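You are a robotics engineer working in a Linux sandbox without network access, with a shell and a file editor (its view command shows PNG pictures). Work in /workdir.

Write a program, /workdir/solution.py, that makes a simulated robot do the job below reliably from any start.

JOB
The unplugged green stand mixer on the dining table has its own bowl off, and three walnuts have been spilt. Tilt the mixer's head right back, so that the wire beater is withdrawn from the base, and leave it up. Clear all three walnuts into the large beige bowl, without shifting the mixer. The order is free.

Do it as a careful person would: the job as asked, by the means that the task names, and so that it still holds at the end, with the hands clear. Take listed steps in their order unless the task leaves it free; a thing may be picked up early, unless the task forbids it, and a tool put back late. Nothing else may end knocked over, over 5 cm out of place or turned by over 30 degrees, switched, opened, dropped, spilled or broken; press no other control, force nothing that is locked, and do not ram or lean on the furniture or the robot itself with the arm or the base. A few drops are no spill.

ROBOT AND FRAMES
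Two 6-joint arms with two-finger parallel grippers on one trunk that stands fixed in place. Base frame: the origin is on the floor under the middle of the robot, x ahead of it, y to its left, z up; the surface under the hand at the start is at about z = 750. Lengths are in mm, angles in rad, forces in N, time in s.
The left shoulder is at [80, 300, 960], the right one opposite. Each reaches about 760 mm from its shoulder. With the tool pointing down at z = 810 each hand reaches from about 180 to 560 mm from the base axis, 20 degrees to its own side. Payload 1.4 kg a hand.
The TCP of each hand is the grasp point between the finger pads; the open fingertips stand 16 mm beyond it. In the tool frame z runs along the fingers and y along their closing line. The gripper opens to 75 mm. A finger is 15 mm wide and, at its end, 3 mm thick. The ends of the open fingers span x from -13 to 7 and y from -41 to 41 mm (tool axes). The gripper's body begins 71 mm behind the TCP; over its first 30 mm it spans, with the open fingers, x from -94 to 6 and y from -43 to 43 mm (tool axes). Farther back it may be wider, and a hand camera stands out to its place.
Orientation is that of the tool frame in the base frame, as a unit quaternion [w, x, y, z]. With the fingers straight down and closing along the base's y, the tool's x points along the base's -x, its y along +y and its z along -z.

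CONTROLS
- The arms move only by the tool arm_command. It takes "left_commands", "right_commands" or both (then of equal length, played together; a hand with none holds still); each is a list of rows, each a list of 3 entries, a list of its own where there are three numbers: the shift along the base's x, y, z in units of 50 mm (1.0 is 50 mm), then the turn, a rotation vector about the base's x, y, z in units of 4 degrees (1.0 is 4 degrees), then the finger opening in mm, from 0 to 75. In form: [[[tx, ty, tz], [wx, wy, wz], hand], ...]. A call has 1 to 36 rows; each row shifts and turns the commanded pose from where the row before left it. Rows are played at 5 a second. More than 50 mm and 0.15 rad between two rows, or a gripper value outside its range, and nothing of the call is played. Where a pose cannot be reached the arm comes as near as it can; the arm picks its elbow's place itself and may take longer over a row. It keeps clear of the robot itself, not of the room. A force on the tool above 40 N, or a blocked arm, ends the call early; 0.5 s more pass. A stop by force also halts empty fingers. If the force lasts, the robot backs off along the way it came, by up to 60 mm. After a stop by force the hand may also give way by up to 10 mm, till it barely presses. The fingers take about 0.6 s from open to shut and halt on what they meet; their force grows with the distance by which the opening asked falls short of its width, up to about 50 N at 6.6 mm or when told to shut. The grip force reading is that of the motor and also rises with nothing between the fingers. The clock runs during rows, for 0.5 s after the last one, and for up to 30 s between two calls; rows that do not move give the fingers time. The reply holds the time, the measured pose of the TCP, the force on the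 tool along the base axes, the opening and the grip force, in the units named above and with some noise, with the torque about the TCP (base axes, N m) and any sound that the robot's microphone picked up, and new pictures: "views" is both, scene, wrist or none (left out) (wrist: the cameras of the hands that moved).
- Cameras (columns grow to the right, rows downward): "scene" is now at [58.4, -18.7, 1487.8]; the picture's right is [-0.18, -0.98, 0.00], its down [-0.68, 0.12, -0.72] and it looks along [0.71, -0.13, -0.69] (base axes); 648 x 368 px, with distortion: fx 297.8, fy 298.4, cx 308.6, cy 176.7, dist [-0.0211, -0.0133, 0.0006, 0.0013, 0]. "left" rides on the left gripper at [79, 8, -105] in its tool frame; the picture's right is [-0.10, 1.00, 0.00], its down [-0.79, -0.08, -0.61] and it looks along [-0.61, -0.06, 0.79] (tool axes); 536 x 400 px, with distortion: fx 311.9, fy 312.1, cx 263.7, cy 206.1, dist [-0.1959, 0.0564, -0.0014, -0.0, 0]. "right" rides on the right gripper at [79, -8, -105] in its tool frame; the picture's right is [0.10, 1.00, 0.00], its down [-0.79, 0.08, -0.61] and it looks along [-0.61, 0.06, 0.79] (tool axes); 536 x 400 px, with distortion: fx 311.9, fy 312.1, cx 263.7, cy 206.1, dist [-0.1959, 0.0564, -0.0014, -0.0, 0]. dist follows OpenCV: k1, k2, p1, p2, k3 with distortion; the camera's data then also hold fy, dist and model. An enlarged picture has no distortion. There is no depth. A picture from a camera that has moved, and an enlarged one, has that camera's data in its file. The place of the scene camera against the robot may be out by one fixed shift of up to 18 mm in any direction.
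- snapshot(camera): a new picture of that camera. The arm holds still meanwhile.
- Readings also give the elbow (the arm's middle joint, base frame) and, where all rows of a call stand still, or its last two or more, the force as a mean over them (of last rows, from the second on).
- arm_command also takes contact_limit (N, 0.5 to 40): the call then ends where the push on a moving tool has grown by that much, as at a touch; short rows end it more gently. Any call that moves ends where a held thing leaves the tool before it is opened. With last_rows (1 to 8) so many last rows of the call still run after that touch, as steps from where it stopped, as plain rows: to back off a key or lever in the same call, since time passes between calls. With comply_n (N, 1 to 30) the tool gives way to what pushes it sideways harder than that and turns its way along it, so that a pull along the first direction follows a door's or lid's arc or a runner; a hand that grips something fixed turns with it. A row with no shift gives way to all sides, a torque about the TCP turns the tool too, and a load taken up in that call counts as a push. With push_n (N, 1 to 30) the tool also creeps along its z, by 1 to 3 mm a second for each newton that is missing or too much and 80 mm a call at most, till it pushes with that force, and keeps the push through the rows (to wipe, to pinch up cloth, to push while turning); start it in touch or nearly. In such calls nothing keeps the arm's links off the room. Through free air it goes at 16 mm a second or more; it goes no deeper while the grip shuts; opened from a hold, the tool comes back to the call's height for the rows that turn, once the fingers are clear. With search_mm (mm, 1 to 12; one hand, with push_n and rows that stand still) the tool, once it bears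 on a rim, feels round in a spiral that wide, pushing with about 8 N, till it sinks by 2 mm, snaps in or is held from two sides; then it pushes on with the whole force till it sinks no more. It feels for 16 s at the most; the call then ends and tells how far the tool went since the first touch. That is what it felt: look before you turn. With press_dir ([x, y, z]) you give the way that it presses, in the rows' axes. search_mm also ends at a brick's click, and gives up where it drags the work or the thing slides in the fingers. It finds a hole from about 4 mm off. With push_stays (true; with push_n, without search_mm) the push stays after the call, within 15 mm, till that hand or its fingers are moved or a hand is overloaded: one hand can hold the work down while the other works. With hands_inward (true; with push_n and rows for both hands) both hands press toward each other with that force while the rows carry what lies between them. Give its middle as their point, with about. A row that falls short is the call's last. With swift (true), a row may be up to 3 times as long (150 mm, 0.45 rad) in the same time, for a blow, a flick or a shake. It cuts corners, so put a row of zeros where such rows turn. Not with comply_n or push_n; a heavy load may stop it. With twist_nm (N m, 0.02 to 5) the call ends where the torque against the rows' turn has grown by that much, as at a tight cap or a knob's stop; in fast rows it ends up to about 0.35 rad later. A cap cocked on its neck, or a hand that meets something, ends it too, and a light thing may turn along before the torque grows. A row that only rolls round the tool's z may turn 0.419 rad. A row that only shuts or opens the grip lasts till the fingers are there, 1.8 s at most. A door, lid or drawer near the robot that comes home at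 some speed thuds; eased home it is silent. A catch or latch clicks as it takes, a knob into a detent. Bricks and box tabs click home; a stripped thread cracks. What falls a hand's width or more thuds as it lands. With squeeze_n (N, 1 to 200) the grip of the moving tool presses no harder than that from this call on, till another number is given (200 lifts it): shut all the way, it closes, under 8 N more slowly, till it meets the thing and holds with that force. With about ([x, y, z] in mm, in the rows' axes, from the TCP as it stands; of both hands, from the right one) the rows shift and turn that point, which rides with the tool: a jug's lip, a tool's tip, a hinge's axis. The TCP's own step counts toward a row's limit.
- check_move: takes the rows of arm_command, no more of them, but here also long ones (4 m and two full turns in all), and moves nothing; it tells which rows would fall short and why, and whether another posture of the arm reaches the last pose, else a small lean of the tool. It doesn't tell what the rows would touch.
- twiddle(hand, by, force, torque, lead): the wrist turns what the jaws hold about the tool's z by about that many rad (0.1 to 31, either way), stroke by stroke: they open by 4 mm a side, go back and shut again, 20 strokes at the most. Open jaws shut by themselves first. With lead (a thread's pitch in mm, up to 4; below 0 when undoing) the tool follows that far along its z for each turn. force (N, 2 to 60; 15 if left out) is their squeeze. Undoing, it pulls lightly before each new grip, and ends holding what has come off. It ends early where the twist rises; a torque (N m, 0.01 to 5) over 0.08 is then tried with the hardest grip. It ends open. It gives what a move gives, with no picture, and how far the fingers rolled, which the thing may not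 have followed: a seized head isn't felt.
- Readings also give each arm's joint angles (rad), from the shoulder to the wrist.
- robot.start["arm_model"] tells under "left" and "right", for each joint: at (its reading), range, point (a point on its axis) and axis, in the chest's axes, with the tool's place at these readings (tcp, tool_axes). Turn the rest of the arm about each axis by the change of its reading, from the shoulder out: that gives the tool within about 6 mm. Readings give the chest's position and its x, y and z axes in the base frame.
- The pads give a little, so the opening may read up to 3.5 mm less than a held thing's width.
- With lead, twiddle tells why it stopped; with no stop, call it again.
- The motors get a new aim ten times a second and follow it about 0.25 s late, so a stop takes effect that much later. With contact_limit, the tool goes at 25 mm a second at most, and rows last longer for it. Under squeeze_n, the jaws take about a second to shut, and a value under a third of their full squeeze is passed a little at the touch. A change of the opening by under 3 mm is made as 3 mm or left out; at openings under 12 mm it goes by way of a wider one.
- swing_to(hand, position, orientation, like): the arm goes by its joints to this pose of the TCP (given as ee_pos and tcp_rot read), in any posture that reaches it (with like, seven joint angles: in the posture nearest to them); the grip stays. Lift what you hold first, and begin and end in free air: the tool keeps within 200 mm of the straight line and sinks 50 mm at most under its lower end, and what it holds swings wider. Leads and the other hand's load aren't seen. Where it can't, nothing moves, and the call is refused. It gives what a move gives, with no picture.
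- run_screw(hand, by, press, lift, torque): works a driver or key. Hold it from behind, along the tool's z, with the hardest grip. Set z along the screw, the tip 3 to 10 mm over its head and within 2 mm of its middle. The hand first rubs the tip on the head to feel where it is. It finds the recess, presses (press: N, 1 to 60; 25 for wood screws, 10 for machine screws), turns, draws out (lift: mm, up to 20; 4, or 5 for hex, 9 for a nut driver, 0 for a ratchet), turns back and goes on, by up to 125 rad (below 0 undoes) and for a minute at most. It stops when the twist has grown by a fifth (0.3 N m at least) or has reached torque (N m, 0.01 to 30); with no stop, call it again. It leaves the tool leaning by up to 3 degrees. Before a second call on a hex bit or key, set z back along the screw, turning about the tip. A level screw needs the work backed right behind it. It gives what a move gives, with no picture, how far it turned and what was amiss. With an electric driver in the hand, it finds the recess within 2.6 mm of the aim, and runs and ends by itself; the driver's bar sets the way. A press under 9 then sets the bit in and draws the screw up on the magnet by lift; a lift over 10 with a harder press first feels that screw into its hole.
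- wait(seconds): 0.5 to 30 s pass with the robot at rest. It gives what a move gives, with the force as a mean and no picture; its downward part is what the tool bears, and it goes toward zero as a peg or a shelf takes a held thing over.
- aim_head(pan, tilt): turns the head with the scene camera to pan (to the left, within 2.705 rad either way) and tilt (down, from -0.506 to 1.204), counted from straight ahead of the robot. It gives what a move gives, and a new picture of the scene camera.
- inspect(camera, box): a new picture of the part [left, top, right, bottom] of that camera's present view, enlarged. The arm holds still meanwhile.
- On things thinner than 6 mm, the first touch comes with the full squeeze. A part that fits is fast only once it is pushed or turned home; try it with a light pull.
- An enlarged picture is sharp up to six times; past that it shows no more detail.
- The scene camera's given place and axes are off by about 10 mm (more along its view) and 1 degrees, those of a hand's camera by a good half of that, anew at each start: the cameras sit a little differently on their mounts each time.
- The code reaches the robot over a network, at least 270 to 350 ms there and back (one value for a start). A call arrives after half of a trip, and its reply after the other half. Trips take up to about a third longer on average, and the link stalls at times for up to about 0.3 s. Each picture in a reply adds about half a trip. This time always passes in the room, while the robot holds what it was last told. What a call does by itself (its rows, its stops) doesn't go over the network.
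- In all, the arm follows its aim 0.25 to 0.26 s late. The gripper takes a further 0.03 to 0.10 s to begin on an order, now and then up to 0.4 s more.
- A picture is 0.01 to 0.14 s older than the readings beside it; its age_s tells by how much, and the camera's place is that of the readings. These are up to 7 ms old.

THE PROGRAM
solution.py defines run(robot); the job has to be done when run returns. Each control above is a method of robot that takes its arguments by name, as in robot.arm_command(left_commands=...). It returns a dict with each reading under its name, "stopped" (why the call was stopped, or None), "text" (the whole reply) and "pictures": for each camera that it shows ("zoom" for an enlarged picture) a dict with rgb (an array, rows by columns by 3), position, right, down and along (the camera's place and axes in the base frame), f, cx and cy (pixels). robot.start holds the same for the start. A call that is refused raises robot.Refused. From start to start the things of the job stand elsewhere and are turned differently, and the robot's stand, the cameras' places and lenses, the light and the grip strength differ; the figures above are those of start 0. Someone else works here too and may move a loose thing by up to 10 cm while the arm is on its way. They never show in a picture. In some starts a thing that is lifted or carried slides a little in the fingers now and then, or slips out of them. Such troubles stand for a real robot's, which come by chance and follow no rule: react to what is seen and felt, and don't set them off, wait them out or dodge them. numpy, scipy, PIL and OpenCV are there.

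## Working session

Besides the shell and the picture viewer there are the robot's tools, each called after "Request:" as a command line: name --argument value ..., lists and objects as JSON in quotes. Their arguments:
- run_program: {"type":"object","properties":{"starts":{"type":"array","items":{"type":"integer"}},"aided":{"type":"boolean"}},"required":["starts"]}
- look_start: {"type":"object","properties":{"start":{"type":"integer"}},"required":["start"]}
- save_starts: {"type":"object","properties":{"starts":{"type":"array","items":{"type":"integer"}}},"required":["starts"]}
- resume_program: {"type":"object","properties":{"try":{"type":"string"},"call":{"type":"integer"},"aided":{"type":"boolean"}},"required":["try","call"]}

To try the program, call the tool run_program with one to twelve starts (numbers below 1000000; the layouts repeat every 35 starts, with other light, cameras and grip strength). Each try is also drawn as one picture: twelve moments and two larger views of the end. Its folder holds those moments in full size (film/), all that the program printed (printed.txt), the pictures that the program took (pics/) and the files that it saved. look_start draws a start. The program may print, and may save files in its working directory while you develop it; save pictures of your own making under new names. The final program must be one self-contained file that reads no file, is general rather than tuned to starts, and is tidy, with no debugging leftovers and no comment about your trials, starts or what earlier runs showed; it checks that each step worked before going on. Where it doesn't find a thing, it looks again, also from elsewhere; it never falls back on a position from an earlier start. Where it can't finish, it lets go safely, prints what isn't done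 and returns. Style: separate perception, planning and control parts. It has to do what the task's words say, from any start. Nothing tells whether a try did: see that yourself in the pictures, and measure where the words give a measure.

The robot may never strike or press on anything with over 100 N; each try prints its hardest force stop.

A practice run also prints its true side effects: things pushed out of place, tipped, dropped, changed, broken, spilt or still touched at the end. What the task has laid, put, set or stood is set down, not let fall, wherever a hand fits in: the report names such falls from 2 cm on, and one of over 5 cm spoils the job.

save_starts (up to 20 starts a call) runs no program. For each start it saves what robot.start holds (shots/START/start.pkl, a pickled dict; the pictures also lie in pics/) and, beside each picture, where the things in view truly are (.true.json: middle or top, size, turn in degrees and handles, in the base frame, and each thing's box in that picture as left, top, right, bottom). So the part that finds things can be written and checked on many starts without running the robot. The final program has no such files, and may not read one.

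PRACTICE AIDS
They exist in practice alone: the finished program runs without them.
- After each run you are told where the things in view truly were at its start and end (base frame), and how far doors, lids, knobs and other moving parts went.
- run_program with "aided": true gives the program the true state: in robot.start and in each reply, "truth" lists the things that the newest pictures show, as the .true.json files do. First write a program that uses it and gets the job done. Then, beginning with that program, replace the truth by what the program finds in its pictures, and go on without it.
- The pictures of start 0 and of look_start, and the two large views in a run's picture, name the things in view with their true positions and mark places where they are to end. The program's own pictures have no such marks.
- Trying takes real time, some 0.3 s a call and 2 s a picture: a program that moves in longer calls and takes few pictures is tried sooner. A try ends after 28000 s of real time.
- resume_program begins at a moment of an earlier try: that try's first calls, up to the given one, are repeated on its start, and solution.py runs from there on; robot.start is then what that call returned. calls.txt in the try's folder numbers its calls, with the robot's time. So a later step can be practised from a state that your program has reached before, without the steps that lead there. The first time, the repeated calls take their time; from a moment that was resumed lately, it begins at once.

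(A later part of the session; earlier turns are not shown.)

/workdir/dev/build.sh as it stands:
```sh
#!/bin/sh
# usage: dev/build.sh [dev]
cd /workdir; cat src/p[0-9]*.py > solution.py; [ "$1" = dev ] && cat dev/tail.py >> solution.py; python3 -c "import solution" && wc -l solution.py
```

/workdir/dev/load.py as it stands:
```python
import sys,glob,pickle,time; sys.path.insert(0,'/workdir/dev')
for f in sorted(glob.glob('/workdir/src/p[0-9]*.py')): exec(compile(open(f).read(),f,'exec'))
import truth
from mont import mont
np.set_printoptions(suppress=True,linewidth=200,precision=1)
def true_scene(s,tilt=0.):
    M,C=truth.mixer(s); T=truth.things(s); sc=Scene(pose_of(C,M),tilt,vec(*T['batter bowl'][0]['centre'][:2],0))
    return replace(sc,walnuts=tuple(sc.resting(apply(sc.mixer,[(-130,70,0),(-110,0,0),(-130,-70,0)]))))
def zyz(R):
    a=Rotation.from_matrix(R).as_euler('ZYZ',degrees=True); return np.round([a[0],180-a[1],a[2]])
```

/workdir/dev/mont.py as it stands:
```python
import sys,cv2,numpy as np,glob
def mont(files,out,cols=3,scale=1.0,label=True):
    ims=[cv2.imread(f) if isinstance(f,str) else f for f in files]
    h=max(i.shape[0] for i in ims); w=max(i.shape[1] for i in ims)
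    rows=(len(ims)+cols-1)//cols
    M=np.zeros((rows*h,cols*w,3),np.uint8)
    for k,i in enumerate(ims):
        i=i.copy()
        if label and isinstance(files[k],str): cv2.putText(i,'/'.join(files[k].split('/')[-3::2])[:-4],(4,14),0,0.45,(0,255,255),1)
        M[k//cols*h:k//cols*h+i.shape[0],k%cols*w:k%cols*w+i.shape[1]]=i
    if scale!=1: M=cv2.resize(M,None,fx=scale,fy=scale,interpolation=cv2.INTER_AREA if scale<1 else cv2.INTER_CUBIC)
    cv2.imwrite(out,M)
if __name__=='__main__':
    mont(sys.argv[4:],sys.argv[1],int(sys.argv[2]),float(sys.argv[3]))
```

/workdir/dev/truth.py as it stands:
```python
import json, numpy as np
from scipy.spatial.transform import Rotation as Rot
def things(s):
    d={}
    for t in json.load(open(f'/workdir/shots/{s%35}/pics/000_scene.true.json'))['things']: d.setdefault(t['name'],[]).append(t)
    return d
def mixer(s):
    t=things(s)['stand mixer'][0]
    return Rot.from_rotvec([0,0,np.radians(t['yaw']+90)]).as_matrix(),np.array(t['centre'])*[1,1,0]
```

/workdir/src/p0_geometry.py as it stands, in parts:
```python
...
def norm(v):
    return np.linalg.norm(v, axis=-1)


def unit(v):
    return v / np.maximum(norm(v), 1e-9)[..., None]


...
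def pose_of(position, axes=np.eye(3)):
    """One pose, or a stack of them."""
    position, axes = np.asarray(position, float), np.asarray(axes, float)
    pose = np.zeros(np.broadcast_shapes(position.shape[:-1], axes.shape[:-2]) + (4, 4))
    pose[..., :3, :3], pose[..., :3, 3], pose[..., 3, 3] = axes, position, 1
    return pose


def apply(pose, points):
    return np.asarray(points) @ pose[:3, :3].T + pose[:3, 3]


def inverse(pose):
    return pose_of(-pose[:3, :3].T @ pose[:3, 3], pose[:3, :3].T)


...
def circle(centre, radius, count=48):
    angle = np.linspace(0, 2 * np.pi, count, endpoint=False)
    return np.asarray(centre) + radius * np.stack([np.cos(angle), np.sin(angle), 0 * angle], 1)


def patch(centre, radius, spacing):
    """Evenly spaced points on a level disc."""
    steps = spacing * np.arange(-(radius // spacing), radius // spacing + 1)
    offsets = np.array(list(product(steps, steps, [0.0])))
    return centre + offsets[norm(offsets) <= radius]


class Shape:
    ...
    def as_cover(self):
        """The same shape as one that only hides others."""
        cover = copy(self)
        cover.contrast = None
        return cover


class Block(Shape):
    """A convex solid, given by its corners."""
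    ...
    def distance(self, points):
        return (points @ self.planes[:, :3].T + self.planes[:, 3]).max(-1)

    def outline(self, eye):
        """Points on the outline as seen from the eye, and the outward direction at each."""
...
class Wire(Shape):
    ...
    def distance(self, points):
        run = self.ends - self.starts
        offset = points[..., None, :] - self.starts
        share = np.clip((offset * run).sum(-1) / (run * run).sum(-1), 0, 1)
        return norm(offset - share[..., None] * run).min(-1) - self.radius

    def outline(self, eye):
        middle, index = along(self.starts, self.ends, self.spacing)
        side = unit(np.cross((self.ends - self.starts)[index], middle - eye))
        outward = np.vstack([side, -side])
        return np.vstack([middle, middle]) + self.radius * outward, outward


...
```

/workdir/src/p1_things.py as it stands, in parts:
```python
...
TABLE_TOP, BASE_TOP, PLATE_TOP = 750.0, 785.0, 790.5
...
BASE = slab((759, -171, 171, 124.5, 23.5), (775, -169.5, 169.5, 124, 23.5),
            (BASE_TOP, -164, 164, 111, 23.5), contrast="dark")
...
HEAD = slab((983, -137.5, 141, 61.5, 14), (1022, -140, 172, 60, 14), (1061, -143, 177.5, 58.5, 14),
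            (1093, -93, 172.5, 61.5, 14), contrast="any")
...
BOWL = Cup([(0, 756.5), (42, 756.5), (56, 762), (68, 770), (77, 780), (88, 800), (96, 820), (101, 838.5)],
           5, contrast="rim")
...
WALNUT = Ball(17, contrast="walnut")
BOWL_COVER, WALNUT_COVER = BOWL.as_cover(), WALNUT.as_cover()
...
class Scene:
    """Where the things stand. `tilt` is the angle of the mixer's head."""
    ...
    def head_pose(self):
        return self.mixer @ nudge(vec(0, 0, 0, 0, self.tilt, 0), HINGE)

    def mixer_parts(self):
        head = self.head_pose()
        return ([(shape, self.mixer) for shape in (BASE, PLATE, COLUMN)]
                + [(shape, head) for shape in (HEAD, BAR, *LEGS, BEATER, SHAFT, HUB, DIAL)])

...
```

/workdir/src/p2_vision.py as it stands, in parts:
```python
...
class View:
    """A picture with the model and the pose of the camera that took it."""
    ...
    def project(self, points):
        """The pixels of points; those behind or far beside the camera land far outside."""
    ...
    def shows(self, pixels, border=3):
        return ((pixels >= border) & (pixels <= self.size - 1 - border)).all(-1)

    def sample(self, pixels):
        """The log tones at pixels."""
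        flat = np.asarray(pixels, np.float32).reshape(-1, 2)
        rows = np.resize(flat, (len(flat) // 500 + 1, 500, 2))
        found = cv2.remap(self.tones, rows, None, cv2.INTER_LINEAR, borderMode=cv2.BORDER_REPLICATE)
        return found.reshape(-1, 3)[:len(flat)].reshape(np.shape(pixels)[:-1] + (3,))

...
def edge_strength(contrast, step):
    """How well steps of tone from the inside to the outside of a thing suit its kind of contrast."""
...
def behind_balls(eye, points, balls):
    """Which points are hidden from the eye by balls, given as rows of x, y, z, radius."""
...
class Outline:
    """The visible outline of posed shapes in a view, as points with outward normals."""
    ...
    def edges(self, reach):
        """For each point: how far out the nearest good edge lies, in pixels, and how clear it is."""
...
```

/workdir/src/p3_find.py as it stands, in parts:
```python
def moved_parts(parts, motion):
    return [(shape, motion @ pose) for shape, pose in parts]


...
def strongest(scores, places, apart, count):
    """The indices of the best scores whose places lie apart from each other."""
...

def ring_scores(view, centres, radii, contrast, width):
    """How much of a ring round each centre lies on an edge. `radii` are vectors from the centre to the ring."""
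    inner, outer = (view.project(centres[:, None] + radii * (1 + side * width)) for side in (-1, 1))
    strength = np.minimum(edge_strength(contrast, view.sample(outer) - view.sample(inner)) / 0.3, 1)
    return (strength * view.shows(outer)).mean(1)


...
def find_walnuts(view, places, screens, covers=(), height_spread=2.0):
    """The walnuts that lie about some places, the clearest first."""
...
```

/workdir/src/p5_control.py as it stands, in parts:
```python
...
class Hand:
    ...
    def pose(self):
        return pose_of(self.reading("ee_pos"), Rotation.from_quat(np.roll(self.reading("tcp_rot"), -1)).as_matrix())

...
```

```bash
cd /workdir && cat >> dev/load.py <<'E'
def unpack(x):
    if isinstance(x,tuple) and x and isinstance(x[0],str):
        if x[0]=='View':
            v=View(dict(rgb=cv2.imdecode(x[1],1),right=x[2][:3,0],down=x[2][:3,1],along=x[2][:3,2],position=x[2][:3,3],f=x[4][0],fy=x[4][1],cx=x[5][0],cy=x[5][1],dist=x[6])); v.pose=x[3]; return v
        if x[0]=='Scene': return Scene(*x[1:])
        if x[0]=='Name': return globals()[x[1]]
        if x[0]=='Block': return Block(x[1])
    if isinstance(x,list): return [unpack(v) for v in x]
    if isinstance(x,dict): return {k:unpack(v) for k,v in x.items()}
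    if isinstance(x,np.ndarray) and x.dtype==np.float32: return x.astype(float)
    return x
def entries(run,name=None,calls=None):
    L,C=pickle.load(open(run+'/log.pkl','rb'))
    for n,c,a,k,r,t in L:
        if (name is None or n==name) and (calls is None or c in calls): yield n,c,unpack(a),unpack(k),unpack(r),t
def draw(v,parts,screens=None,im=None,label=''):
    im=v.rgb[:,:,::-1].copy() if im is None else im
    if parts:
        o=Outline(v,parts,screens)
        if len(o.part):
            off,cl=o.edges(3)
            for p,f,c in zip(o.pixels,off,cl): cv2.circle(im,tuple(int(a) for a in p*4),4,(0,255,0) if c>.3 and abs(f)<1.8 else (0,0,255),-1,shift=2)
    if label: cv2.putText(im,label,(4,14),0,.5,(0,255,255),1)
    return im
E
cat > /tmp/a.py <<'E'
exec(open('/workdir/dev/load.py').read())
ims=[]
for n,c,a,k,r,t in entries('runs/008_start2',None,[26,28,33,36,89,91,93,179]):
    if n=='align': ims.append(draw(a[0],moved_parts(a[1],r[0]),label=str(c)))
    if n=='find_walnuts':
        ims.append(draw(a[0],[(WALNUT,pose_of(x)) for x in (r or [a[1].mean(0)])],label=str(c)))
    if n=='fit_mixer': ims.append(draw(a[0][0],moved_parts(r[0].mixer_parts(),inverse(r[1])),label=str(c)))
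mont(ims,'/tmp/m.png',3,.85)
E
python3 /tmp/a.py
```

```text
(no output)
```

View /tmp/m.png

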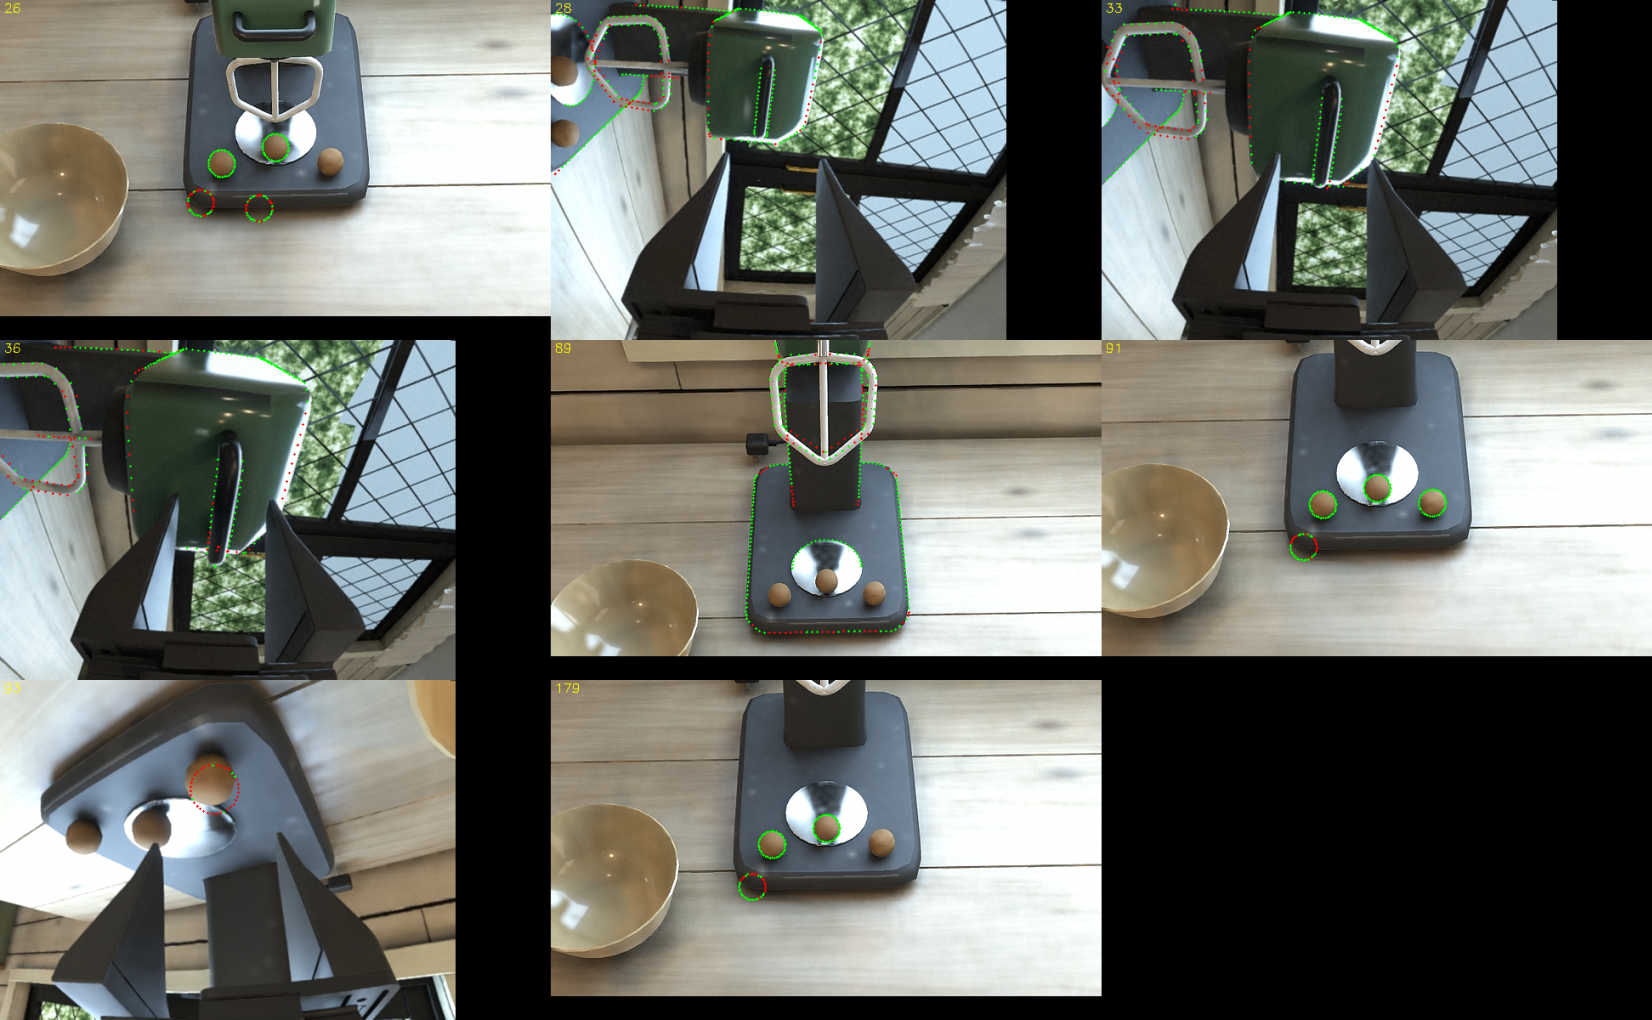

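```bash
cd /workdir && cat > /tmp/a.py <<'E'
exec(open('/workdir/dev/load.py').read())
f0=fit_outline
def fit_outline(*a,**k):
    r=f0(*a,**k); print('   ',a[2],r, len(Outline(a[0][0],a[1](r[0])).part)); return r
for n,c,a,k,r,t in entries('runs/008_start2','find_walnuts',[26,93]):
    print(c,find_walnuts(*a,**k))
    v=a[0]
    for tt in t:
        if tt['name']=='walnut': print(tt['centre'],v.sample(v.project(np.array([tt['centre']]))).round(2).tolist())
E
python3 /tmp/a.py
```

```text
    [528.1 -58.2 799. ] (array([531.4, -59.4, 799. ]), 0.3055555555555556) 36
    [537.1  76.8 799. ] (array([541.2,  77.8, 799.3]), 1.0) 36
    [558.1   7.8 804.5] (array([562.2,   8.1, 804.7]), 1.0) 36
    [543.1  19.8 799. ] (array([542.8,  16.6, 799. ]), 0.5384615384615384) 26
    [495.1 -76.2 764. ] (array([500. , -74.4, 764.1]), 0.6) 20
    [492.1 -52.2 764. ] (array([489.1, -53.2, 763.9]), 0.3333333333333333) 32
    [501.1 109.8 764. ] (array([504.6, 107.2, 764. ]), 0.7222222222222222) 19
    [492.1  28.8 764. ] (array([495.1,  30.3, 764. ]), 0.6956521739130435) 23
26 [array([541.2,  77.8, 799.3]), array([562.2,   8.1, 804.7]), array([504.6, 107.2, 764. ]), array([495.1,  30.3, 764. ])]
[540.0, -70.0, 800.0] [[-0.09000000357627869, -0.23999999463558197, -0.44999998807907104]]
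[540.0, 70.0, 800.0] [[-0.15000000596046448, -0.3100000023841858, -0.5199999809265137]]
[560.0, 0.0, 806.0] [[-0.10000000149011612, -0.25, -0.4300000071525574]]
    [525.9  78.7 811.2] (array([526.8,  78.2, 811.5]), 0.4444444444444444) 36
    [525.9  42.7 823.2] (array([525.1,  46.1, 829.3]), 0.3333333333333333) 33
    [537.9  66.7 823.2] (array([541.5,  66.3, 818.1]), 0.16666666666666666) 36
    [537.9  90.7 795.2] (array([537.2,  89.9, 795.6]), 0.2222222222222222) 36
93 []
[540.0, -70.0, 800.0] [[-0.07999999821186066, -0.27000001072883606, -0.46000000834465027]]
[540.0, 70.0, 800.0] [[0.07999999821186066, -0.1899999976158142, -0.47999998927116394]]
[560.0, 0.0, 806.0] [[-0.1599999964237213, -0.3499999940395355, -0.5299999713897705]]
```

```bash
cd /workdir && python3 - <<'E'
s=open('src/p3_find.py').read()
a=s.index("def ring_scores")
s=s[:a]+'''def ring_strength(view, centres, radii, contrast, widths):
    """How strong an edge lies at each point of a ring round each centre. `radii` lead from centre to ring."""
    total = 0
    for width in widths:
        inner, outer = (view.project(centres[:, None] + radii * (1 + side * width)) for side in (-1, 1))
        strength = edge_strength(contrast, view.sample(outer) - view.sample(inner))
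        total = total + view.shows(outer) * strength / (strength + 0.25)
    return total / len(widths)


def find_bowl(view, scene, near, radius, screens, covers=(), height_spread=1.0):
    """The place of the bowl within a radius of a point, found from its rim, and the support for it."""
    places = patch(near, radius, 5)
    places = places[BASE.distance(apply(inverse(scene.mixer), places + BASE_TOP * Z)) > 40]
    rim = circle(0, BOWL.rim_radius, 40)
    scores = ring_strength(view, places + BOWL.rim_height * Z, rim, "rim", (0.03, 0.07)).mean(1)
    covers = [*covers, (HEAD.as_cover(), scene.head_pose())]

    def build(place):
        return [(BOWL, pose_of(place)), *covers]

    fits = []
    for i in strongest(scores, places, 20, 8):
        place, support = fit_outline([view], build, places[i], (30, 30, height_spread), [10, 7, 5, 3], screens)
        seen = len(Outline(view, build(place), screens).part) / len(BOWL.outline(view.eye)[0])
        fits.append((place, support * min(1.0, seen / 0.5)))
    return max(fits, key=lambda fit: fit[1], default=(near, 0.0))


def walnut_rings(view, centres):
    """Vectors from each centre to the outline that a walnut has there."""
    sight = unit(centres - view.eye)
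    across = unit(np.cross(sight, view.pose[:3, 1]))
    return circle(0, WALNUT.radius, 20)[:, :2] @ np.stack([across, np.cross(sight, across)], 1)


def brownness(view, centres):
    """How much redder than the picture at large a walnut's face at each centre is, for the most part."""
    face = view.sample(view.project(centres[:, None] + 0.6 * walnut_rings(view, centres)[:, ::2]))
    return np.median(face[..., 0] - face[..., 1], axis=1)


def find_walnuts(view, places, screens, covers=(), height_spread=2.0):
    """The walnuts that lie about some places, the clearest first."""
    places = places[view.shows(view.project(places)) & ~behind_balls(view.eye, places, screens)]
    places = places[brownness(view, places) > 0.03]
    if not len(places):
        return []
    scores = ring_strength(view, places, walnut_rings(view, places), "walnut", (0.08, 0.2)).mean(1)
    directions = unit(places - view.eye) * norm(places - view.eye).mean()
    found = []
    for i in strongest(np.where(scores > 0.2, scores, -np.inf), directions, 18, 8):
        def build(centre):
            return [(WALNUT, pose_of(centre)), *covers, *[(WALNUT_COVER, pose_of(other)) for other in found]]

        size = view.focal[0] * WALNUT.radius / norm(places[i] - view.eye)
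        centre, support = fit_outline([view], build, places[i], (15, 15, height_spread),
                                      [max(4, int(size / 4)), 4, 3], screens)
        seen = len(Outline(view, build(centre), screens).part) / len(WALNUT.outline(view.eye)[0])
        if (support > 0.7 and seen > 0.4 and brownness(view, centre[None])[0] > 0.055
                and all(norm(centre - other) > 24 for other in found)):
            found.append(centre)
    return found
'''
open('src/p3_find.py','w').write(s)
E
cat > /tmp/a.py <<'E'
exec(open('/workdir/dev/load.py').read())
for n,c,a,k,r,t in entries('runs/008_start2',None):
    if n=='find_walnuts': print(c,find_walnuts(*a,**k))
    if n=='find_bowl' and c<30: print(c,find_bowl(*a,**k))
    if c>110: break
E
python3 /tmp/a.py; dev/build.sh dev
```

```text
4 (array([466.5, 283.5,  -0.3]), 0.96875)
5 (array([1231.8,  -20. ,   -0.1]), 0.0)
8 (array([466.9, 286. ,  -0.3]), 0.9479166666666666)
9 (array([1229.9,   14.8,   -0.1]), 0.0)
12 (array([467.5, 283.2,  -0.3]), 0.9270833333333334)
13 (array([1246.4,  -29.2,   -0.1]), 0.0)
16 (array([467. , 288.9,  -0.1]), 1.0)
17 (array([1242.2,   57.8,   -0.1]), 0.0)
20 (array([461.1, 281.7,  -0.1]), 1.0)
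21 (array([915.2, 173.8,  -0. ]), 0.29577464788732394)
24 (array([471.1, 289.2,  -0.2]), 0.9895833333333334)
25 (array([471.7, 288.2,  -0.7]), 0.875)
25 []
26 [array([562.3,   8.1, 804.7]), array([542.8, -62.4, 799.1]), array([541.3,  77.8, 799.2])]
90 []
91 [array([571.3,  -3. , 804.5]), array([551.4, -73.5, 799.1]), array([550. ,  66.7, 799.2])]
93 [array([540.7,  69. , 798.7])]
98 []
99 [array([571.3,  -3. , 804.5]), array([551.4, -73.5, 799.1]), array([550. ,  66.7, 799.2])]
101 [array([541. ,  69.9, 799.1])]
106 []
107 [array([571.3,  -3. , 804.5]), array([551.4, -73.5, 799.1]), array([550. ,  66.7, 799.2])]
109 [array([540.7,  69.9, 799.5])]
1500 solution.py
```

Request:
run_program --starts '[2,0,6,29]' --aided true

```text
start 2: the program ran to its end; ended at 579 s after 242 calls; force stops 0; side effects: stand mixer was pushed out of place; picture: runs/009_start2/film.png
truly, at the start (base frame, mm): stand mixer head middle [681.0, 0.0, 1036.0], turned to -0.0 degrees (shut 0.0, open 50.0); walnut middle [540.0, -70.0, 800.0], turned 0.0 degrees; batter bowl middle [473.0, 280.0, 796.0], turned -17.0 degrees; walnut middle [540.0, 70.0, 800.0], turned 0.0 degrees; walnut middle [560.0, 0.0, 806.0], turned 0.0 degrees; stand mixer beater middle [600.0, 0.0, 881.0], turned to 0.0 degrees (shut 0.0, open 180.0); stand mixer middle [670.0, 0.0, 862.0], turned -90.0 degrees
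truly, at the end (base frame, mm): stand mixer head middle [746.0, -20.0, 1111.0], turned to 49.2 degrees (shut 0.0, open 50.0); walnut middle [463.0, 281.0, 771.0], turned 24.0 degrees; batter bowl middle [473.0, 280.0, 796.0], turned -17.0 degrees; walnut middle [557.0, -168.0, 800.0], turned 21.0 degrees; walnut middle [551.0, -93.0, 806.0], turned 20.0 degrees; stand mixer middle [657.0, -52.0, 862.0], turned -70.0 degrees; stand mixer beater middle [586.0, -78.0, 1071.0], turned to -70.1 degrees (shut 0.0, open 180.0); stand mixer plug middle [889.0, 140.0, 771.0], turned -12.0 degrees
truly, parts that move: stand mixer head turns from 0 (shut) to 50 (open) degrees: -0 at the start, -0 to 50 on the way, 49.2 at the end; stand mixer beater turns from 0 (shut) to 180 (open) degrees: 0 at the start, -70.1 to 0 on the way, -70.1 at the end; stand mixer speed dial turns from 0 (shut) to 120 (open) degrees: 0 at the start, 0 to 0 on the way, 0 at the end
 -21.5 801.6] e[ 6. -5. -4.]
Setback: the left arm was stopped: stopped in row 6 (left hand): the arm was blocked (forearm on something outside); the commanded pose is now the measured one.
  [204] fit_mixer [1218.5 -138.1    0. ] yaw -101.3 tilt 33.7 sup 0.39 [('r head', 49.6)]
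  [207] fit_mixer [673.9 -24.9  -6.7] yaw 9.3 tilt 50.6 sup 0.66 [('r head', 49.6)]
  [207] find_bowl [475.8 275.8  -0.4] sup 0.98 err [ 3. -4. -0.]
  [208] find_bowl [475.  274.6  -0.4] sup 0.92 err [ 2. -5. -0.]
  [208] find_walnuts [465.1 273.5 773.8] e[ 2. -8.  3.]
  [209] find_walnuts [ 551.4 -117.9  799. ] e[ 8. -5. -1.] [559.6 -45.  804.3] e[ 8. -5. -2.]
  plan_drop_off left [502.3 284.6 780.9] [12. 14. 14.] merit -5.1 (3s)
  plan_clearing left [559.6 -45.  804.3] [-35.  40.  -0.] merit -1.3 (7s)
  [211] find_walnuts [556.6 -44.6 802.7] e[ 5. -5. -3.]
Setback: the left arm was stopped: stopped in row 5 (left hand): the arm was blocked (forearm on something outside); the commanded pose is now the measured one.
  [219] fit_mixer [672.6 -32.   -6.7] yaw 11.6 tilt 50.6 sup 0.62 [('r head', 49.6)]
  [219] find_bowl [476.  276.1  -0.4] sup 0.98 err [ 3. -4. -0.]
  [220] find_bowl [474.9 274.5  -0.4] sup 0.90 err [ 2. -6. -0.]
  [220] find_walnuts [465.3 273.4 773.8] e[ 2. -8.  3.]
  [221] find_walnuts [ 553.8 -130.   799. ] e[ 9. -5. -1.] [558.7 -56.7 804.3] e[ 8. -5. -2.]
  plan_drop_off left [504.5 285.3 781.5] [14. 15. 18.] merit -5.3 (2s)
  plan_clearing left [558.7 -56.7 804.3] [-35.  41.   0.] merit -1.4 (6s)
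  [223] find_walnuts [555.8 -56.9 802.8] e[ 5. -5. -3.]
  [228] find_walnuts [557.6 -61.4 801. ] e[ 7. -3. -5.]
Setback: the left arm was stopped: stopped in row 7 (left hand): the arm was blocked (forearm on something outside); the commanded pose is now the measured one.
  [233] fit_mixer [669.8 -55.9  -6.7] yaw 20.8 tilt 50.2 sup 0.65 [('r head', 49.2)]
  [233] find_bowl [475.9 275.9  -0.4] sup 0.97 err [ 3. -4. -0.]
  [234] find_bowl [475.  274.6  -0.4] sup 0.91 err [ 2. -5. -0.]
  [234] find_walnuts [465.3 273.5 773.7] e[ 2. -8.  3.]
  [235] find_walnuts [ 565.8 -172.8  799.1] e[ 9. -5. -1.] [559.4 -98.2 804.3] e[ 8. -5. -2.]
  plan_drop_off left [502.4 284.7 780.9] [12. 14. 14.] merit -5.0 (2s)
  plan_clearing left [559.4 -98.2 804.3] [-38.  48.   0.] merit -2.0 (6s)
  [237] find_walnuts [ 567.3 -109.3  799.1] e[ 16. -16.  -7.]
  [242] find_walnuts 
Setback: the walnut is no longer where it was.
Not done: 2 of the walnuts not seen in the bowl.
calls 242 time 578.1

start 0: the program ran to its end; ended at 568 s after 274 calls; force stops 0; side effects: none; picture: runs/009_start0/film.png
truly, at the start (base frame, mm): stand mixer head middle [731.0, -150.0, 1036.0], turned to -0.0 degrees (shut 0.0, open 50.0); walnut middle [590.0, -220.0, 800.0], turned 0.0 degrees; batter bowl middle [575.0, 162.0, 796.0], turned 28.0 degrees; walnut middle [590.0, -80.0, 800.0], turned 0.0 degrees; walnut middle [610.0, -150.0, 806.0], turned 0.0 degrees; stand mixer beater middle [650.0, -150.0, 881.0], turned to 0.0 degrees (shut 0.0, open 180.0); stand mixer middle [720.0, -150.0, 862.0], turned -90.0 degrees
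truly, at the end (base frame, mm): stand mixer head middle [816.0, -150.0, 1112.0], turned to 49.9 degrees (shut 0.0, open 50.0); walnut middle [590.0, -220.0, 800.0], turned 0.0 degrees; batter bowl middle [575.0, 162.0, 796.0], turned 28.0 degrees; walnut middle [590.0, -80.0, 800.0], turned 0.0 degrees; walnut middle [610.0, -150.0, 806.0], turned 0.0 degrees; stand mixer middle [720.0, -150.0, 862.0], turned -90.0 degrees; stand mixer beater middle [646.0, -150.0, 1074.0], turned to 0.1 degrees (shut 0.0, open 180.0); stand mixer plug middle [940.0, -30.0, 771.0], turned 0.0 degrees; stand mixer cord middle [958.0, -128.0, 761.0]
truly, parts that move: stand mixer head turns from 0 (shut) to 50 (open) degrees: -0 at the start, -0 to 50 on the way, 49.9 at the end; stand mixer beater turns from 0 (shut) to 180 (open) degrees: 0 at the start, 0 to 0.1 on the way, 0.1 at the end
8.  1. -1.]
  [225] find_walnuts 
  [226] find_walnuts [ 597.4 -219.8  799.1] e[ 7.  0. -1.] [ 617.6 -149.5  804.4] e[ 8.  1. -2.] [597.8 -79.7 799.1] e[ 8.  0. -1.]
  plan_drop_off left [562.8 171.7 784.1] [-9. 19.  5.] merit -4.0 (1s)
  plan_clearing left [597.8 -79.7 799.1] [-35.  53.   0.] merit -2.5 (5s)
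  [228] find_walnuts [590.1 -90.9 805.7] e[  0. -11.   6.]
  [233] find_walnuts 
Setback: the walnut is no longer where it was.
  [237] fit_mixer [ 731.3 -150.3   -2.9] yaw -0.0 tilt 50.2 sup 0.76 [('r head', 49.9)]
  [237] find_bowl [583.3 164.4  -0.3] sup 1.00 err [ 8.  2. -0.]
  [238] find_bowl [582.9 163.4  -0.6] sup 0.93 err [ 8.  1. -1.]
  [238] find_walnuts 
  [239] find_walnuts [ 597.4 -219.9  799.1] e[ 7.  0. -1.] [ 617.5 -149.5  804.4] e[ 8.  1. -2.] [597.9 -79.8 799.1] e[ 8.  0. -1.]
  plan_drop_off left [562.8 171.7 784.1] [-9. 19.  5.] merit -4.0 (2s)
  plan_clearing left [597.9 -79.8 799.1] [-35.  53.   0.] merit -2.5 (6s)
  [241] find_walnuts [590.4 -91.1 805.7] e[  0. -11.   6.]
  [244] find_walnuts 
Setback: the walnut is no longer where it was.
  [248] fit_mixer [ 731.3 -150.3   -2.9] yaw -0.0 tilt 50.2 sup 0.76 [('r head', 49.9)]
  [248] find_bowl [583.3 164.4  -0.3] sup 1.00 err [ 8.  2. -0.]
  [249] find_bowl [582.9 163.4  -0.5] sup 0.93 err [ 8.  1. -1.]
  [249] find_walnuts 
  [250] find_walnuts [ 597.4 -219.8  799.1] e[ 7.  0. -1.] [ 617.5 -149.5  804.4] e[ 8.  1. -2.] [597.9 -79.8 799.1] e[ 8.  0. -1.]
  plan_drop_off left [562.8 171.8 784.1] [-9. 19.  5.] merit -4.0 (1s)
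  plan_clearing left [597.9 -79.8 799.1] [-35.  53.   0.] merit -2.5 (5s)
  [252] find_walnuts [590.2 -90.8 805.8] e[  0. -11.   6.]
  [256] find_walnuts [590.3 -87.9 804.8] e[ 0. -8.  5.]
  [261] find_walnuts 
Setback: the walnut is no longer where it was.
  [265] fit_mixer [ 731.4 -150.4   -2.9] yaw -0.0 tilt 50.2 sup 0.76 [('r head', 49.9)]
  [265] find_bowl [583.3 164.4  -0.3] sup 1.00 err [ 8.  2. -0.]
  [266] find_bowl [582.9 163.4  -0.6] sup 0.93 err [ 8.  1. -1.]
  [266] find_walnuts 
  [267] find_walnuts [ 597.4 -219.8  799.1] e[ 7.  0. -1.] [ 617.5 -149.5  804.4] e[ 8.  1. -2.] [597.9 -79.8 799.1] e[ 8.  0. -1.]
  plan_drop_off left [562.8 171.7 784.1] [-9. 19.  5.] merit -4.0 (2s)
  plan_clearing left [597.9 -79.8 799.1] [-35.  53.   0.] merit -2.5 (6s)
  [269] find_walnuts [590.2 -90.7 805.8] e[  0. -11.   6.]
  [274] find_walnuts 
Setback: the walnut is no longer where it was.
Not done: 3 of the walnuts not seen in the bowl.
calls 274 time 567.1

start 6: the program ran to its end; ended at 713 s after 327 calls; force stops 0; side effects: stand mixer is still touched; picture: runs/009_start6/film.png
truly, at the start (base frame, mm): stand mixer head middle [729.0, 22.0, 1036.0], turned to -0.0 degrees (shut 0.0, open 50.0); walnut middle [679.0, -127.0, 800.0], turned 45.0 degrees; batter bowl middle [399.0, 123.0, 796.0], turned -162.0 degrees; walnut middle [580.0, -28.0, 800.0], turned 45.0 degrees; walnut middle [643.0, -64.0, 806.0], turned 45.0 degrees; stand mixer beater middle [672.0, -35.0, 881.0], turned to 0.0 degrees (shut 0.0, open 180.0); stand mixer plug middle [792.0, 255.0, 771.0], turned 45.0 degrees; stand mixer middle [721.0, 14.0, 862.0], turned -45.0 degrees
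truly, at the end (base frame, mm): stand mixer head middle [789.0, 82.0, 1112.0], turned to 49.8 degrees (shut 0.0, open 50.0); walnut middle [352.0, 112.0, 771.0], turned 61.0 degrees; batter bowl middle [382.0, 134.0, 796.0], turned -173.0 degrees; walnut middle [407.0, 105.0, 773.0], turned 139.0 degrees; walnut middle [679.0, -127.0, 800.0], turned 45.0 degrees; stand mixer middle [721.0, 14.0, 862.0], turned -45.0 degrees; stand mixer beater middle [669.0, -38.0, 1074.0], turned to 0.2 degrees (shut 0.0, open 180.0); iron teapot middle [117.0, 705.0, 953.0], turned 135.0 degrees; stand mixer cord middle [874.0, 198.0, 761.0]; stand mixer plug middle [792.0, 255.0, 771.0], turned 45.0 degrees; black box lid middle [114.0, 764.0, 870.0], turned -45.0 degrees; black wooden box middle [114.0, 764.0, 806.0], turned -45.0 degrees
truly, parts that move: stand mixer head turns from 0 (shut) to 50 (open) degrees: -0 at the start, -0 to 50 on the way, 49.8 at the end; stand mixer beater turns from 0 (shut) to 180 (open) degrees: 0 at the start, 0 to 0.2 on the way, 0.2 at the end; stand mixer speed dial turns from 0 (shut) to 120 (open) degrees: 0 at the start, 0 to 0 on the way, 0 at the end
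4.4 (2s)
  plan_drop_off right [414.4 119.6 785.5] [ 67.  24. -23.] merit -6.9 (1s)
  plan_clearing right [ 686.  -133.3  799. ] [15. 50.  0.] merit -2.2 (4s)
  [284] find_walnuts [ 686.2 -122.7  788.9] e[  7.   4. -11.]
  [286] find_walnuts 
Setback: the walnut is no longer where it was.
  [290] fit_mixer [742.8   8.3  -9.3] yaw 44.1 tilt 50.8 sup 0.61 [('r head', 49.8)]
  [290] find_bowl [390.3 133.5  -0. ] sup 1.00 err [ 8. -0. -0.]
  [291] find_bowl [389.4 132.8   0.8] sup 0.98 err [ 7. -1.  1.]
  [291] find_walnuts [360.3 110.3 774. ] e[ 8. -2.  3.] [416.5 102.8 776.4] e[ 9. -2.  3.]
  [292] find_walnuts [ 686.  -133.3  799. ] e[ 7. -6. -1.]
  plan_drop_off left [396.2 151.5 783.5] [-9.  6. 35.] merit -4.3 (2s)
  plan_drop_off right [377.2 145.5 777.6] [38. 31.  3.] merit -8.2 (1s)
  plan_clearing right [ 686.  -133.3  799. ] [15. 50.  0.] merit -2.2 (7s)
  [294] find_walnuts [ 687.2 -122.5  788.3] e[  8.   5. -12.]
  [299] find_walnuts 
Setback: the walnut is no longer where it was.
  [303] fit_mixer [742.8   8.4  -9.3] yaw 44.1 tilt 50.8 sup 0.61 [('r head', 49.8)]
  [303] find_bowl [390.2 133.5   0. ] sup 1.00 err [ 8. -0.  0.]
  [304] find_bowl [389.3 132.7   0.9] sup 1.00 err [ 7. -1.  1.]
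  [304] find_walnuts [360.4 110.2 774. ] e[ 8. -2.  3.]
  [305] find_walnuts [ 686.  -133.3  799. ] e[ 7. -6. -1.]
  plan_drop_off left [397.8 137.4 782.8] [20.  9. -4.] merit -4.1 (2s)
  plan_drop_off right [414.4 119.6 785.5] [ 67.  24. -23.] merit -6.9 (1s)
  plan_clearing right [ 686.  -133.3  799. ] [15. 50.  0.] merit -2.2 (4s)
  [307] find_walnuts [ 685.9 -123.   788.4] e[  7.   4. -12.]
  [309] find_walnuts 
Setback: the walnut is no longer where it was.
  [313] fit_mixer [742.8   8.4  -9.3] yaw 44.0 tilt 50.8 sup 0.61 [('r head', 49.8)]
  [313] find_bowl [390.2 133.5   0. ] sup 1.00 err [ 8. -1.  0.]
  [314] find_bowl [389.3 132.8   0.9] sup 1.00 err [ 7. -1.  1.]
  [314] find_walnuts [360.3 110.2 774.1] e[ 8. -2.  3.]
  [315] find_walnuts [ 686.1 -133.3  799. ] e[ 7. -6. -1.]
  plan_drop_off left [397.8 137.4 782.8] [20.  9. -4.] merit -4.1 (2s)
  plan_drop_off right [414.4 119.6 785.5] [ 67.  24. -23.] merit -6.9 (1s)
  plan_clearing right [ 686.1 -133.3  799. ] [15. 50.  0.] merit -2.2 (5s)
  [317] find_walnuts [ 685.7 -122.8  788.7] e[  7.   4. -11.]
  [322] find_walnuts [ 695.  -125.1  788.1] e[ 16.   2. -12.]
  [327] find_walnuts 
Setback: the walnut is no longer where it was.
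Not done: 2 of the walnuts not seen in the bowl.
calls 327 time 712.8

start 29: the program ran to its end; ended at 499 s after 203 calls; force stops 0; side effects: none; picture: runs/009_start29/film.png
truly, at the start (base frame, mm): stand mixer head middle [623.0, -128.0, 1036.0], turned to -0.0 degrees (shut 0.0, open 50.0); walnut middle [474.0, -78.0, 800.0], turned -45.0 degrees; batter bowl middle [697.0, 178.0, 796.0], turned 29.0 degrees; walnut middle [573.0, 21.0, 800.0], turned -45.0 degrees; walnut middle [537.0, -42.0, 806.0], turned -45.0 degrees; stand mixer speed dial middle [624.0, -232.0, 1038.0], turned to 0.0 degrees (shut 0.0, open 120.0); stand mixer beater middle [566.0, -71.0, 881.0], turned to 0.0 degrees (shut 0.0, open 180.0); stand mixer middle [615.0, -120.0, 862.0], turned -135.0 degrees; stand mixer cord middle [799.0, -273.0, 761.0]
truly, at the end (base frame, mm): stand mixer head middle [683.0, -188.0, 1111.0], turned to 49.8 degrees (shut 0.0, open 50.0); walnut middle [474.0, -78.0, 800.0], turned -45.0 degrees; batter bowl middle [697.0, 178.0, 796.0], turned 29.0 degrees; walnut middle [573.0, 21.0, 800.0], turned -45.0 degrees; walnut middle [538.0, -42.0, 806.0], turned -45.0 degrees; stand mixer middle [615.0, -120.0, 862.0], turned -135.0 degrees; stand mixer beater middle [563.0, -68.0, 1073.0], turned to 27.1 degrees (shut 0.0, open 180.0); stand mixer speed dial middle [667.0, -275.0, 1056.0], turned to 0.0 degrees (shut 0.0, open 120.0); stand mixer plug middle [856.0, -191.0, 771.0], turned -45.0 degrees; stand mixer cord middle [799.0, -273.0, 761.0]
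truly, parts that move: stand mixer head turns from 0 (shut) to 50 (open) degrees: -0 at the start, -0 to 50 on the way, 49.8 at the end; stand mixer speed dial turns from 0 (shut) to 120 (open) degrees: 0 at the start, 0 to 0 on the way, 0 at the end; stand mixer beater turns from 0 (shut) to 180 (open) degrees: 0 at the start, 0 to 27.1 on the way, 27.1 at the end
 outside); the commanded pose is now the measured one.
  [177] fit_mixer [ 603.  -120.9    9.2] yaw -44.9 tilt 48.3 sup 0.68 [('r head', 49.7), ('d dial', 0.0), (' mixer', [615, -120, 862])]
  [177] find_bowl [696.2 179.2  -0.3] sup 1.00 err [-1.  1. -0.]
  [178] find_bowl [695.4 177.2  -1. ] sup 0.91 err [-2. -1. -1.]
  [178] find_walnuts 
  [179] find_walnuts [570.   20.7 799.1] e[-3. -0. -1.] [469.4 -77.3 799. ] e[-5.  1. -1.] [533.  -42.6 804.5] e[-5. -1. -1.]
  plan_drop_off left [683.2 174.  785.3] [-11.  42.  -6.] merit -9.8 (1s)
  plan_clearing left [533.  -42.6 804.5] [-36.  35.   0.] merit -2.6 (6s)
  [181] find_walnuts [538.2 -52.  812.2] e[  0. -10.   6.]
Setback: the left arm was stopped: stopped in row 8 (left hand): the arm was blocked (forearm on something outside); the commanded pose is now the measured one.
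  [187] fit_mixer [ 603.  -120.7    9.2] yaw -44.8 tilt 48.5 sup 0.66 [('r head', 49.7), ('d dial', 0.0), (' mixer', [615, -120, 862])]
  [187] find_bowl [696.1 179.2  -0.3] sup 1.00 err [-1.  1. -0.]
  [188] find_bowl [694.9 177.3  -0.6] sup 0.82 err [-2. -1. -1.]
  [188] find_walnuts 
  [189] find_walnuts [569.9  20.7 799. ] e[-3. -0. -1.] [469.4 -77.2 799. ] e[-5.  1. -1.] [533.1 -42.5 804.5] e[-5. -1. -1.] [469.2 -12.  764. ] e[ -5.  66. -36.]
  plan_drop_off left [682.7 174.1 785.3] [-11.  42.  -6.] merit -9.8 (1s)
  plan_clearing left [533.1 -42.5 804.5] [-36.  35.   0.] merit -2.6 (8s)
  [191] find_walnuts [537.7 -51.5 812.4] e[-0. -9.  6.]
Setback: the left arm was stopped: stopped in row 7 (left hand): the arm was blocked (forearm on something outside); the commanded pose is now the measured one.
  [197] fit_mixer [ 602.8 -120.8    9.2] yaw -44.9 tilt 48.4 sup 0.68 [('r head', 49.7), ('d dial', 0.0), (' mixer', [615, -120, 862])]
  [197] find_bowl [696.1 179.2  -0.3] sup 1.00 err [-1.  1. -0.]
  [198] find_bowl [694.7 177.3  -0.5] sup 0.81 err [-2. -1. -1.]
  [198] find_walnuts 
  [199] find_walnuts [570.   20.6 799. ] e[-3. -0. -1.] [469.4 -77.3 799. ] e[-5.  1. -1.] [533.1 -42.6 804.5] e[-5. -1. -1.]
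  plan_drop_off left [681.5 175.8 780.5] [-6. 42. -3.] merit -9.9 (1s)
  plan_clearing left [533.1 -42.6 804.5] [-36.  35.   0.] merit -2.6 (6s)
  [201] find_walnuts [536.8 -51.3 812.6] e[-1. -9.  7.]
Setback: the left arm was stopped: stopped in row 7 (left hand): the arm was blocked (forearm on something outside); the commanded pose is now the measured one.
Not done: 3 of the walnuts not seen in the bowl.
calls 203 time 499.3
```

```bash
cd /workdir
grep -n -v "from \|find_bowl\|fit_mixer" runs/009_start2/printed.txt | cut -c1-170 | head -40; ls runs/009_start2/film
```

```text
1:mounts [(array([2.6, 4.3, 7.4]), 1.0), (array([5.7, 0. , 1.2]), 1.0)]
5:  [5] find_walnuts 
6:  [6] find_walnuts [558.5   2.6 804.5] e[-2.  3. -2.] [539.  -68.1 799. ] e[-1.  2. -1.] [537.3  71.9 799.2] e[-3.  2. -1.]
7:  plan_lift right [ 90.    0.2   1.8 -24.6] 0 1 merit -6.7
8:  [8] align shift [ 8.7 -4.  -5.9] turn [ 1.3  1.2 -0.2] sup 0.78
9:  [12] align shift [ 0.3 -2.3 -0.8] turn [ 0.2  0.1 -0.2] sup 0.69
10:  [17] align shift [3.4 0.3 0.3] turn [ 0.1  0.1 -0. ] sup 0.73
11:   [22] right open 0 width 11.1 force 27.1 tcp [ 513.5   -2.1 1031.9]
55:   [66] right open 26 width 26.0 force 0.0 tcp [ 667.7    1.  1238.7]
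59:  [71] find_walnuts 
60:  [72] find_walnuts [571.2  -3.3 804.5] e[11. -3. -2.] [551.7 -74.  799. ] e[12. -4. -1.] [550.1  66.  799.1] e[10. -4. -1.]
61:  plan_drop_off left [468.  276.2 782. ] [-4.  6. -1.] merit -3.0 (3s)
62:  plan_clearing left [550.1  66.  799.1] [-26.  25.   0.] merit -0.0 (8s)
63:  [74] find_walnuts [541.   69.1 798.6] e[ 1. -1. -1.]
64:  [77] find_walnuts [541.7  67.6 798.1] e[ 2. -2. -2.]
65:  [80] find_walnuts [542.5  67.3 798.5] e[ 3. -3. -1.]
66:   [81] left open 0 width 32.8 force 15.1 tcp [541.5  67.  802.2]
67:  plan_drop_off left [468.7 269.7 783.8] [-2.  8. -0.] merit -3.6 (2s)
69:  [84] find_walnuts 
70:  plan_drop_off left [471.1 282.3 783.9] [-2.  8. -0.] merit -3.5 (2s)
71:   [89] left open 46 width 45.6 force 0.1 tcp [470.3 281.4 788.8]
75:  [94] find_walnuts [468.7 274.9 773.8] e[ 6. -6.  3.]
76:  [95] find_walnuts [571.1  -3.3 804.5] e[11. -3. -2.] [551.7 -74.  799. ] e[12. -4. -1.]
77:  plan_drop_off left [506.7 279.8 778.7] [ 1. 14.  8.] merit -5.3 (2s)
78:  plan_clearing left [571.1  -3.3 804.5] [-31.  37.   0.] merit -1.0 (6s)
79:  [97] find_walnuts [565.6  -4.2 801.1] e[ 6. -4. -5.]
80:Setback: the left arm was stopped: stopped in row 7 (left hand): the arm was blocked (forearm on something outside); the commanded pose is now the measured one.
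84:  [104] find_walnuts [468.7 274.9 773.8] e[ 6. -6.  3.]
85:  [105] find_walnuts [571.1  -3.4 804.5] e[11. -3. -2.] [551.8 -74.2 799. ] e[12. -4. -1.]
86:  plan_drop_off left [505.5 265.3 780.3] [ -6.  14. -17.] merit -5.5 (2s)
87:  plan_clearing left [571.1  -3.4 804.5] [-30.  36.   0.] merit -1.0 (6s)
88:  [107] find_walnuts [564.6  -4.5 801.9] e[ 5. -4. -4.]
89:Setback: the left arm was stopped: stopped in row 7 (left hand): the arm was blocked (forearm on something outside); the commanded pose is now the measured one.
93:  [114] find_walnuts [468.6 274.8 773.9] e[ 6. -6.  3.]
94:  [115] find_walnuts [571.1  -3.5 804.5] e[11. -3. -2.] [551.8 -74.2 799. ] e[12. -4. -1.]
95:  plan_drop_off left [508.8 279.3 781.2] [ 1. 15. 11.] merit -5.4 (2s)
96:  plan_clearing left [571.1  -3.5 804.5] [-31.  37.   0.] merit -1.0 (6s)
97:  [117] find_walnuts [565.6  -4.  801.7] e[ 6. -4. -4.]
98:Setback: the left arm was stopped: stopped in row 6 (left hand): the arm was blocked (forearm on something outside); the commanded pose is now the measured one.
102:  [124] find_walnuts [468.4 274.8 773.9] e[ 5. -6.  3.]
00_0s.png
01_54s.png
02_97s.png
03_121s.png
04_145s.png
05_228s.png
06_324s.png
07_382s.png
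08_434s.png
09_488s.png
10_524s.png
11_579s.png
```

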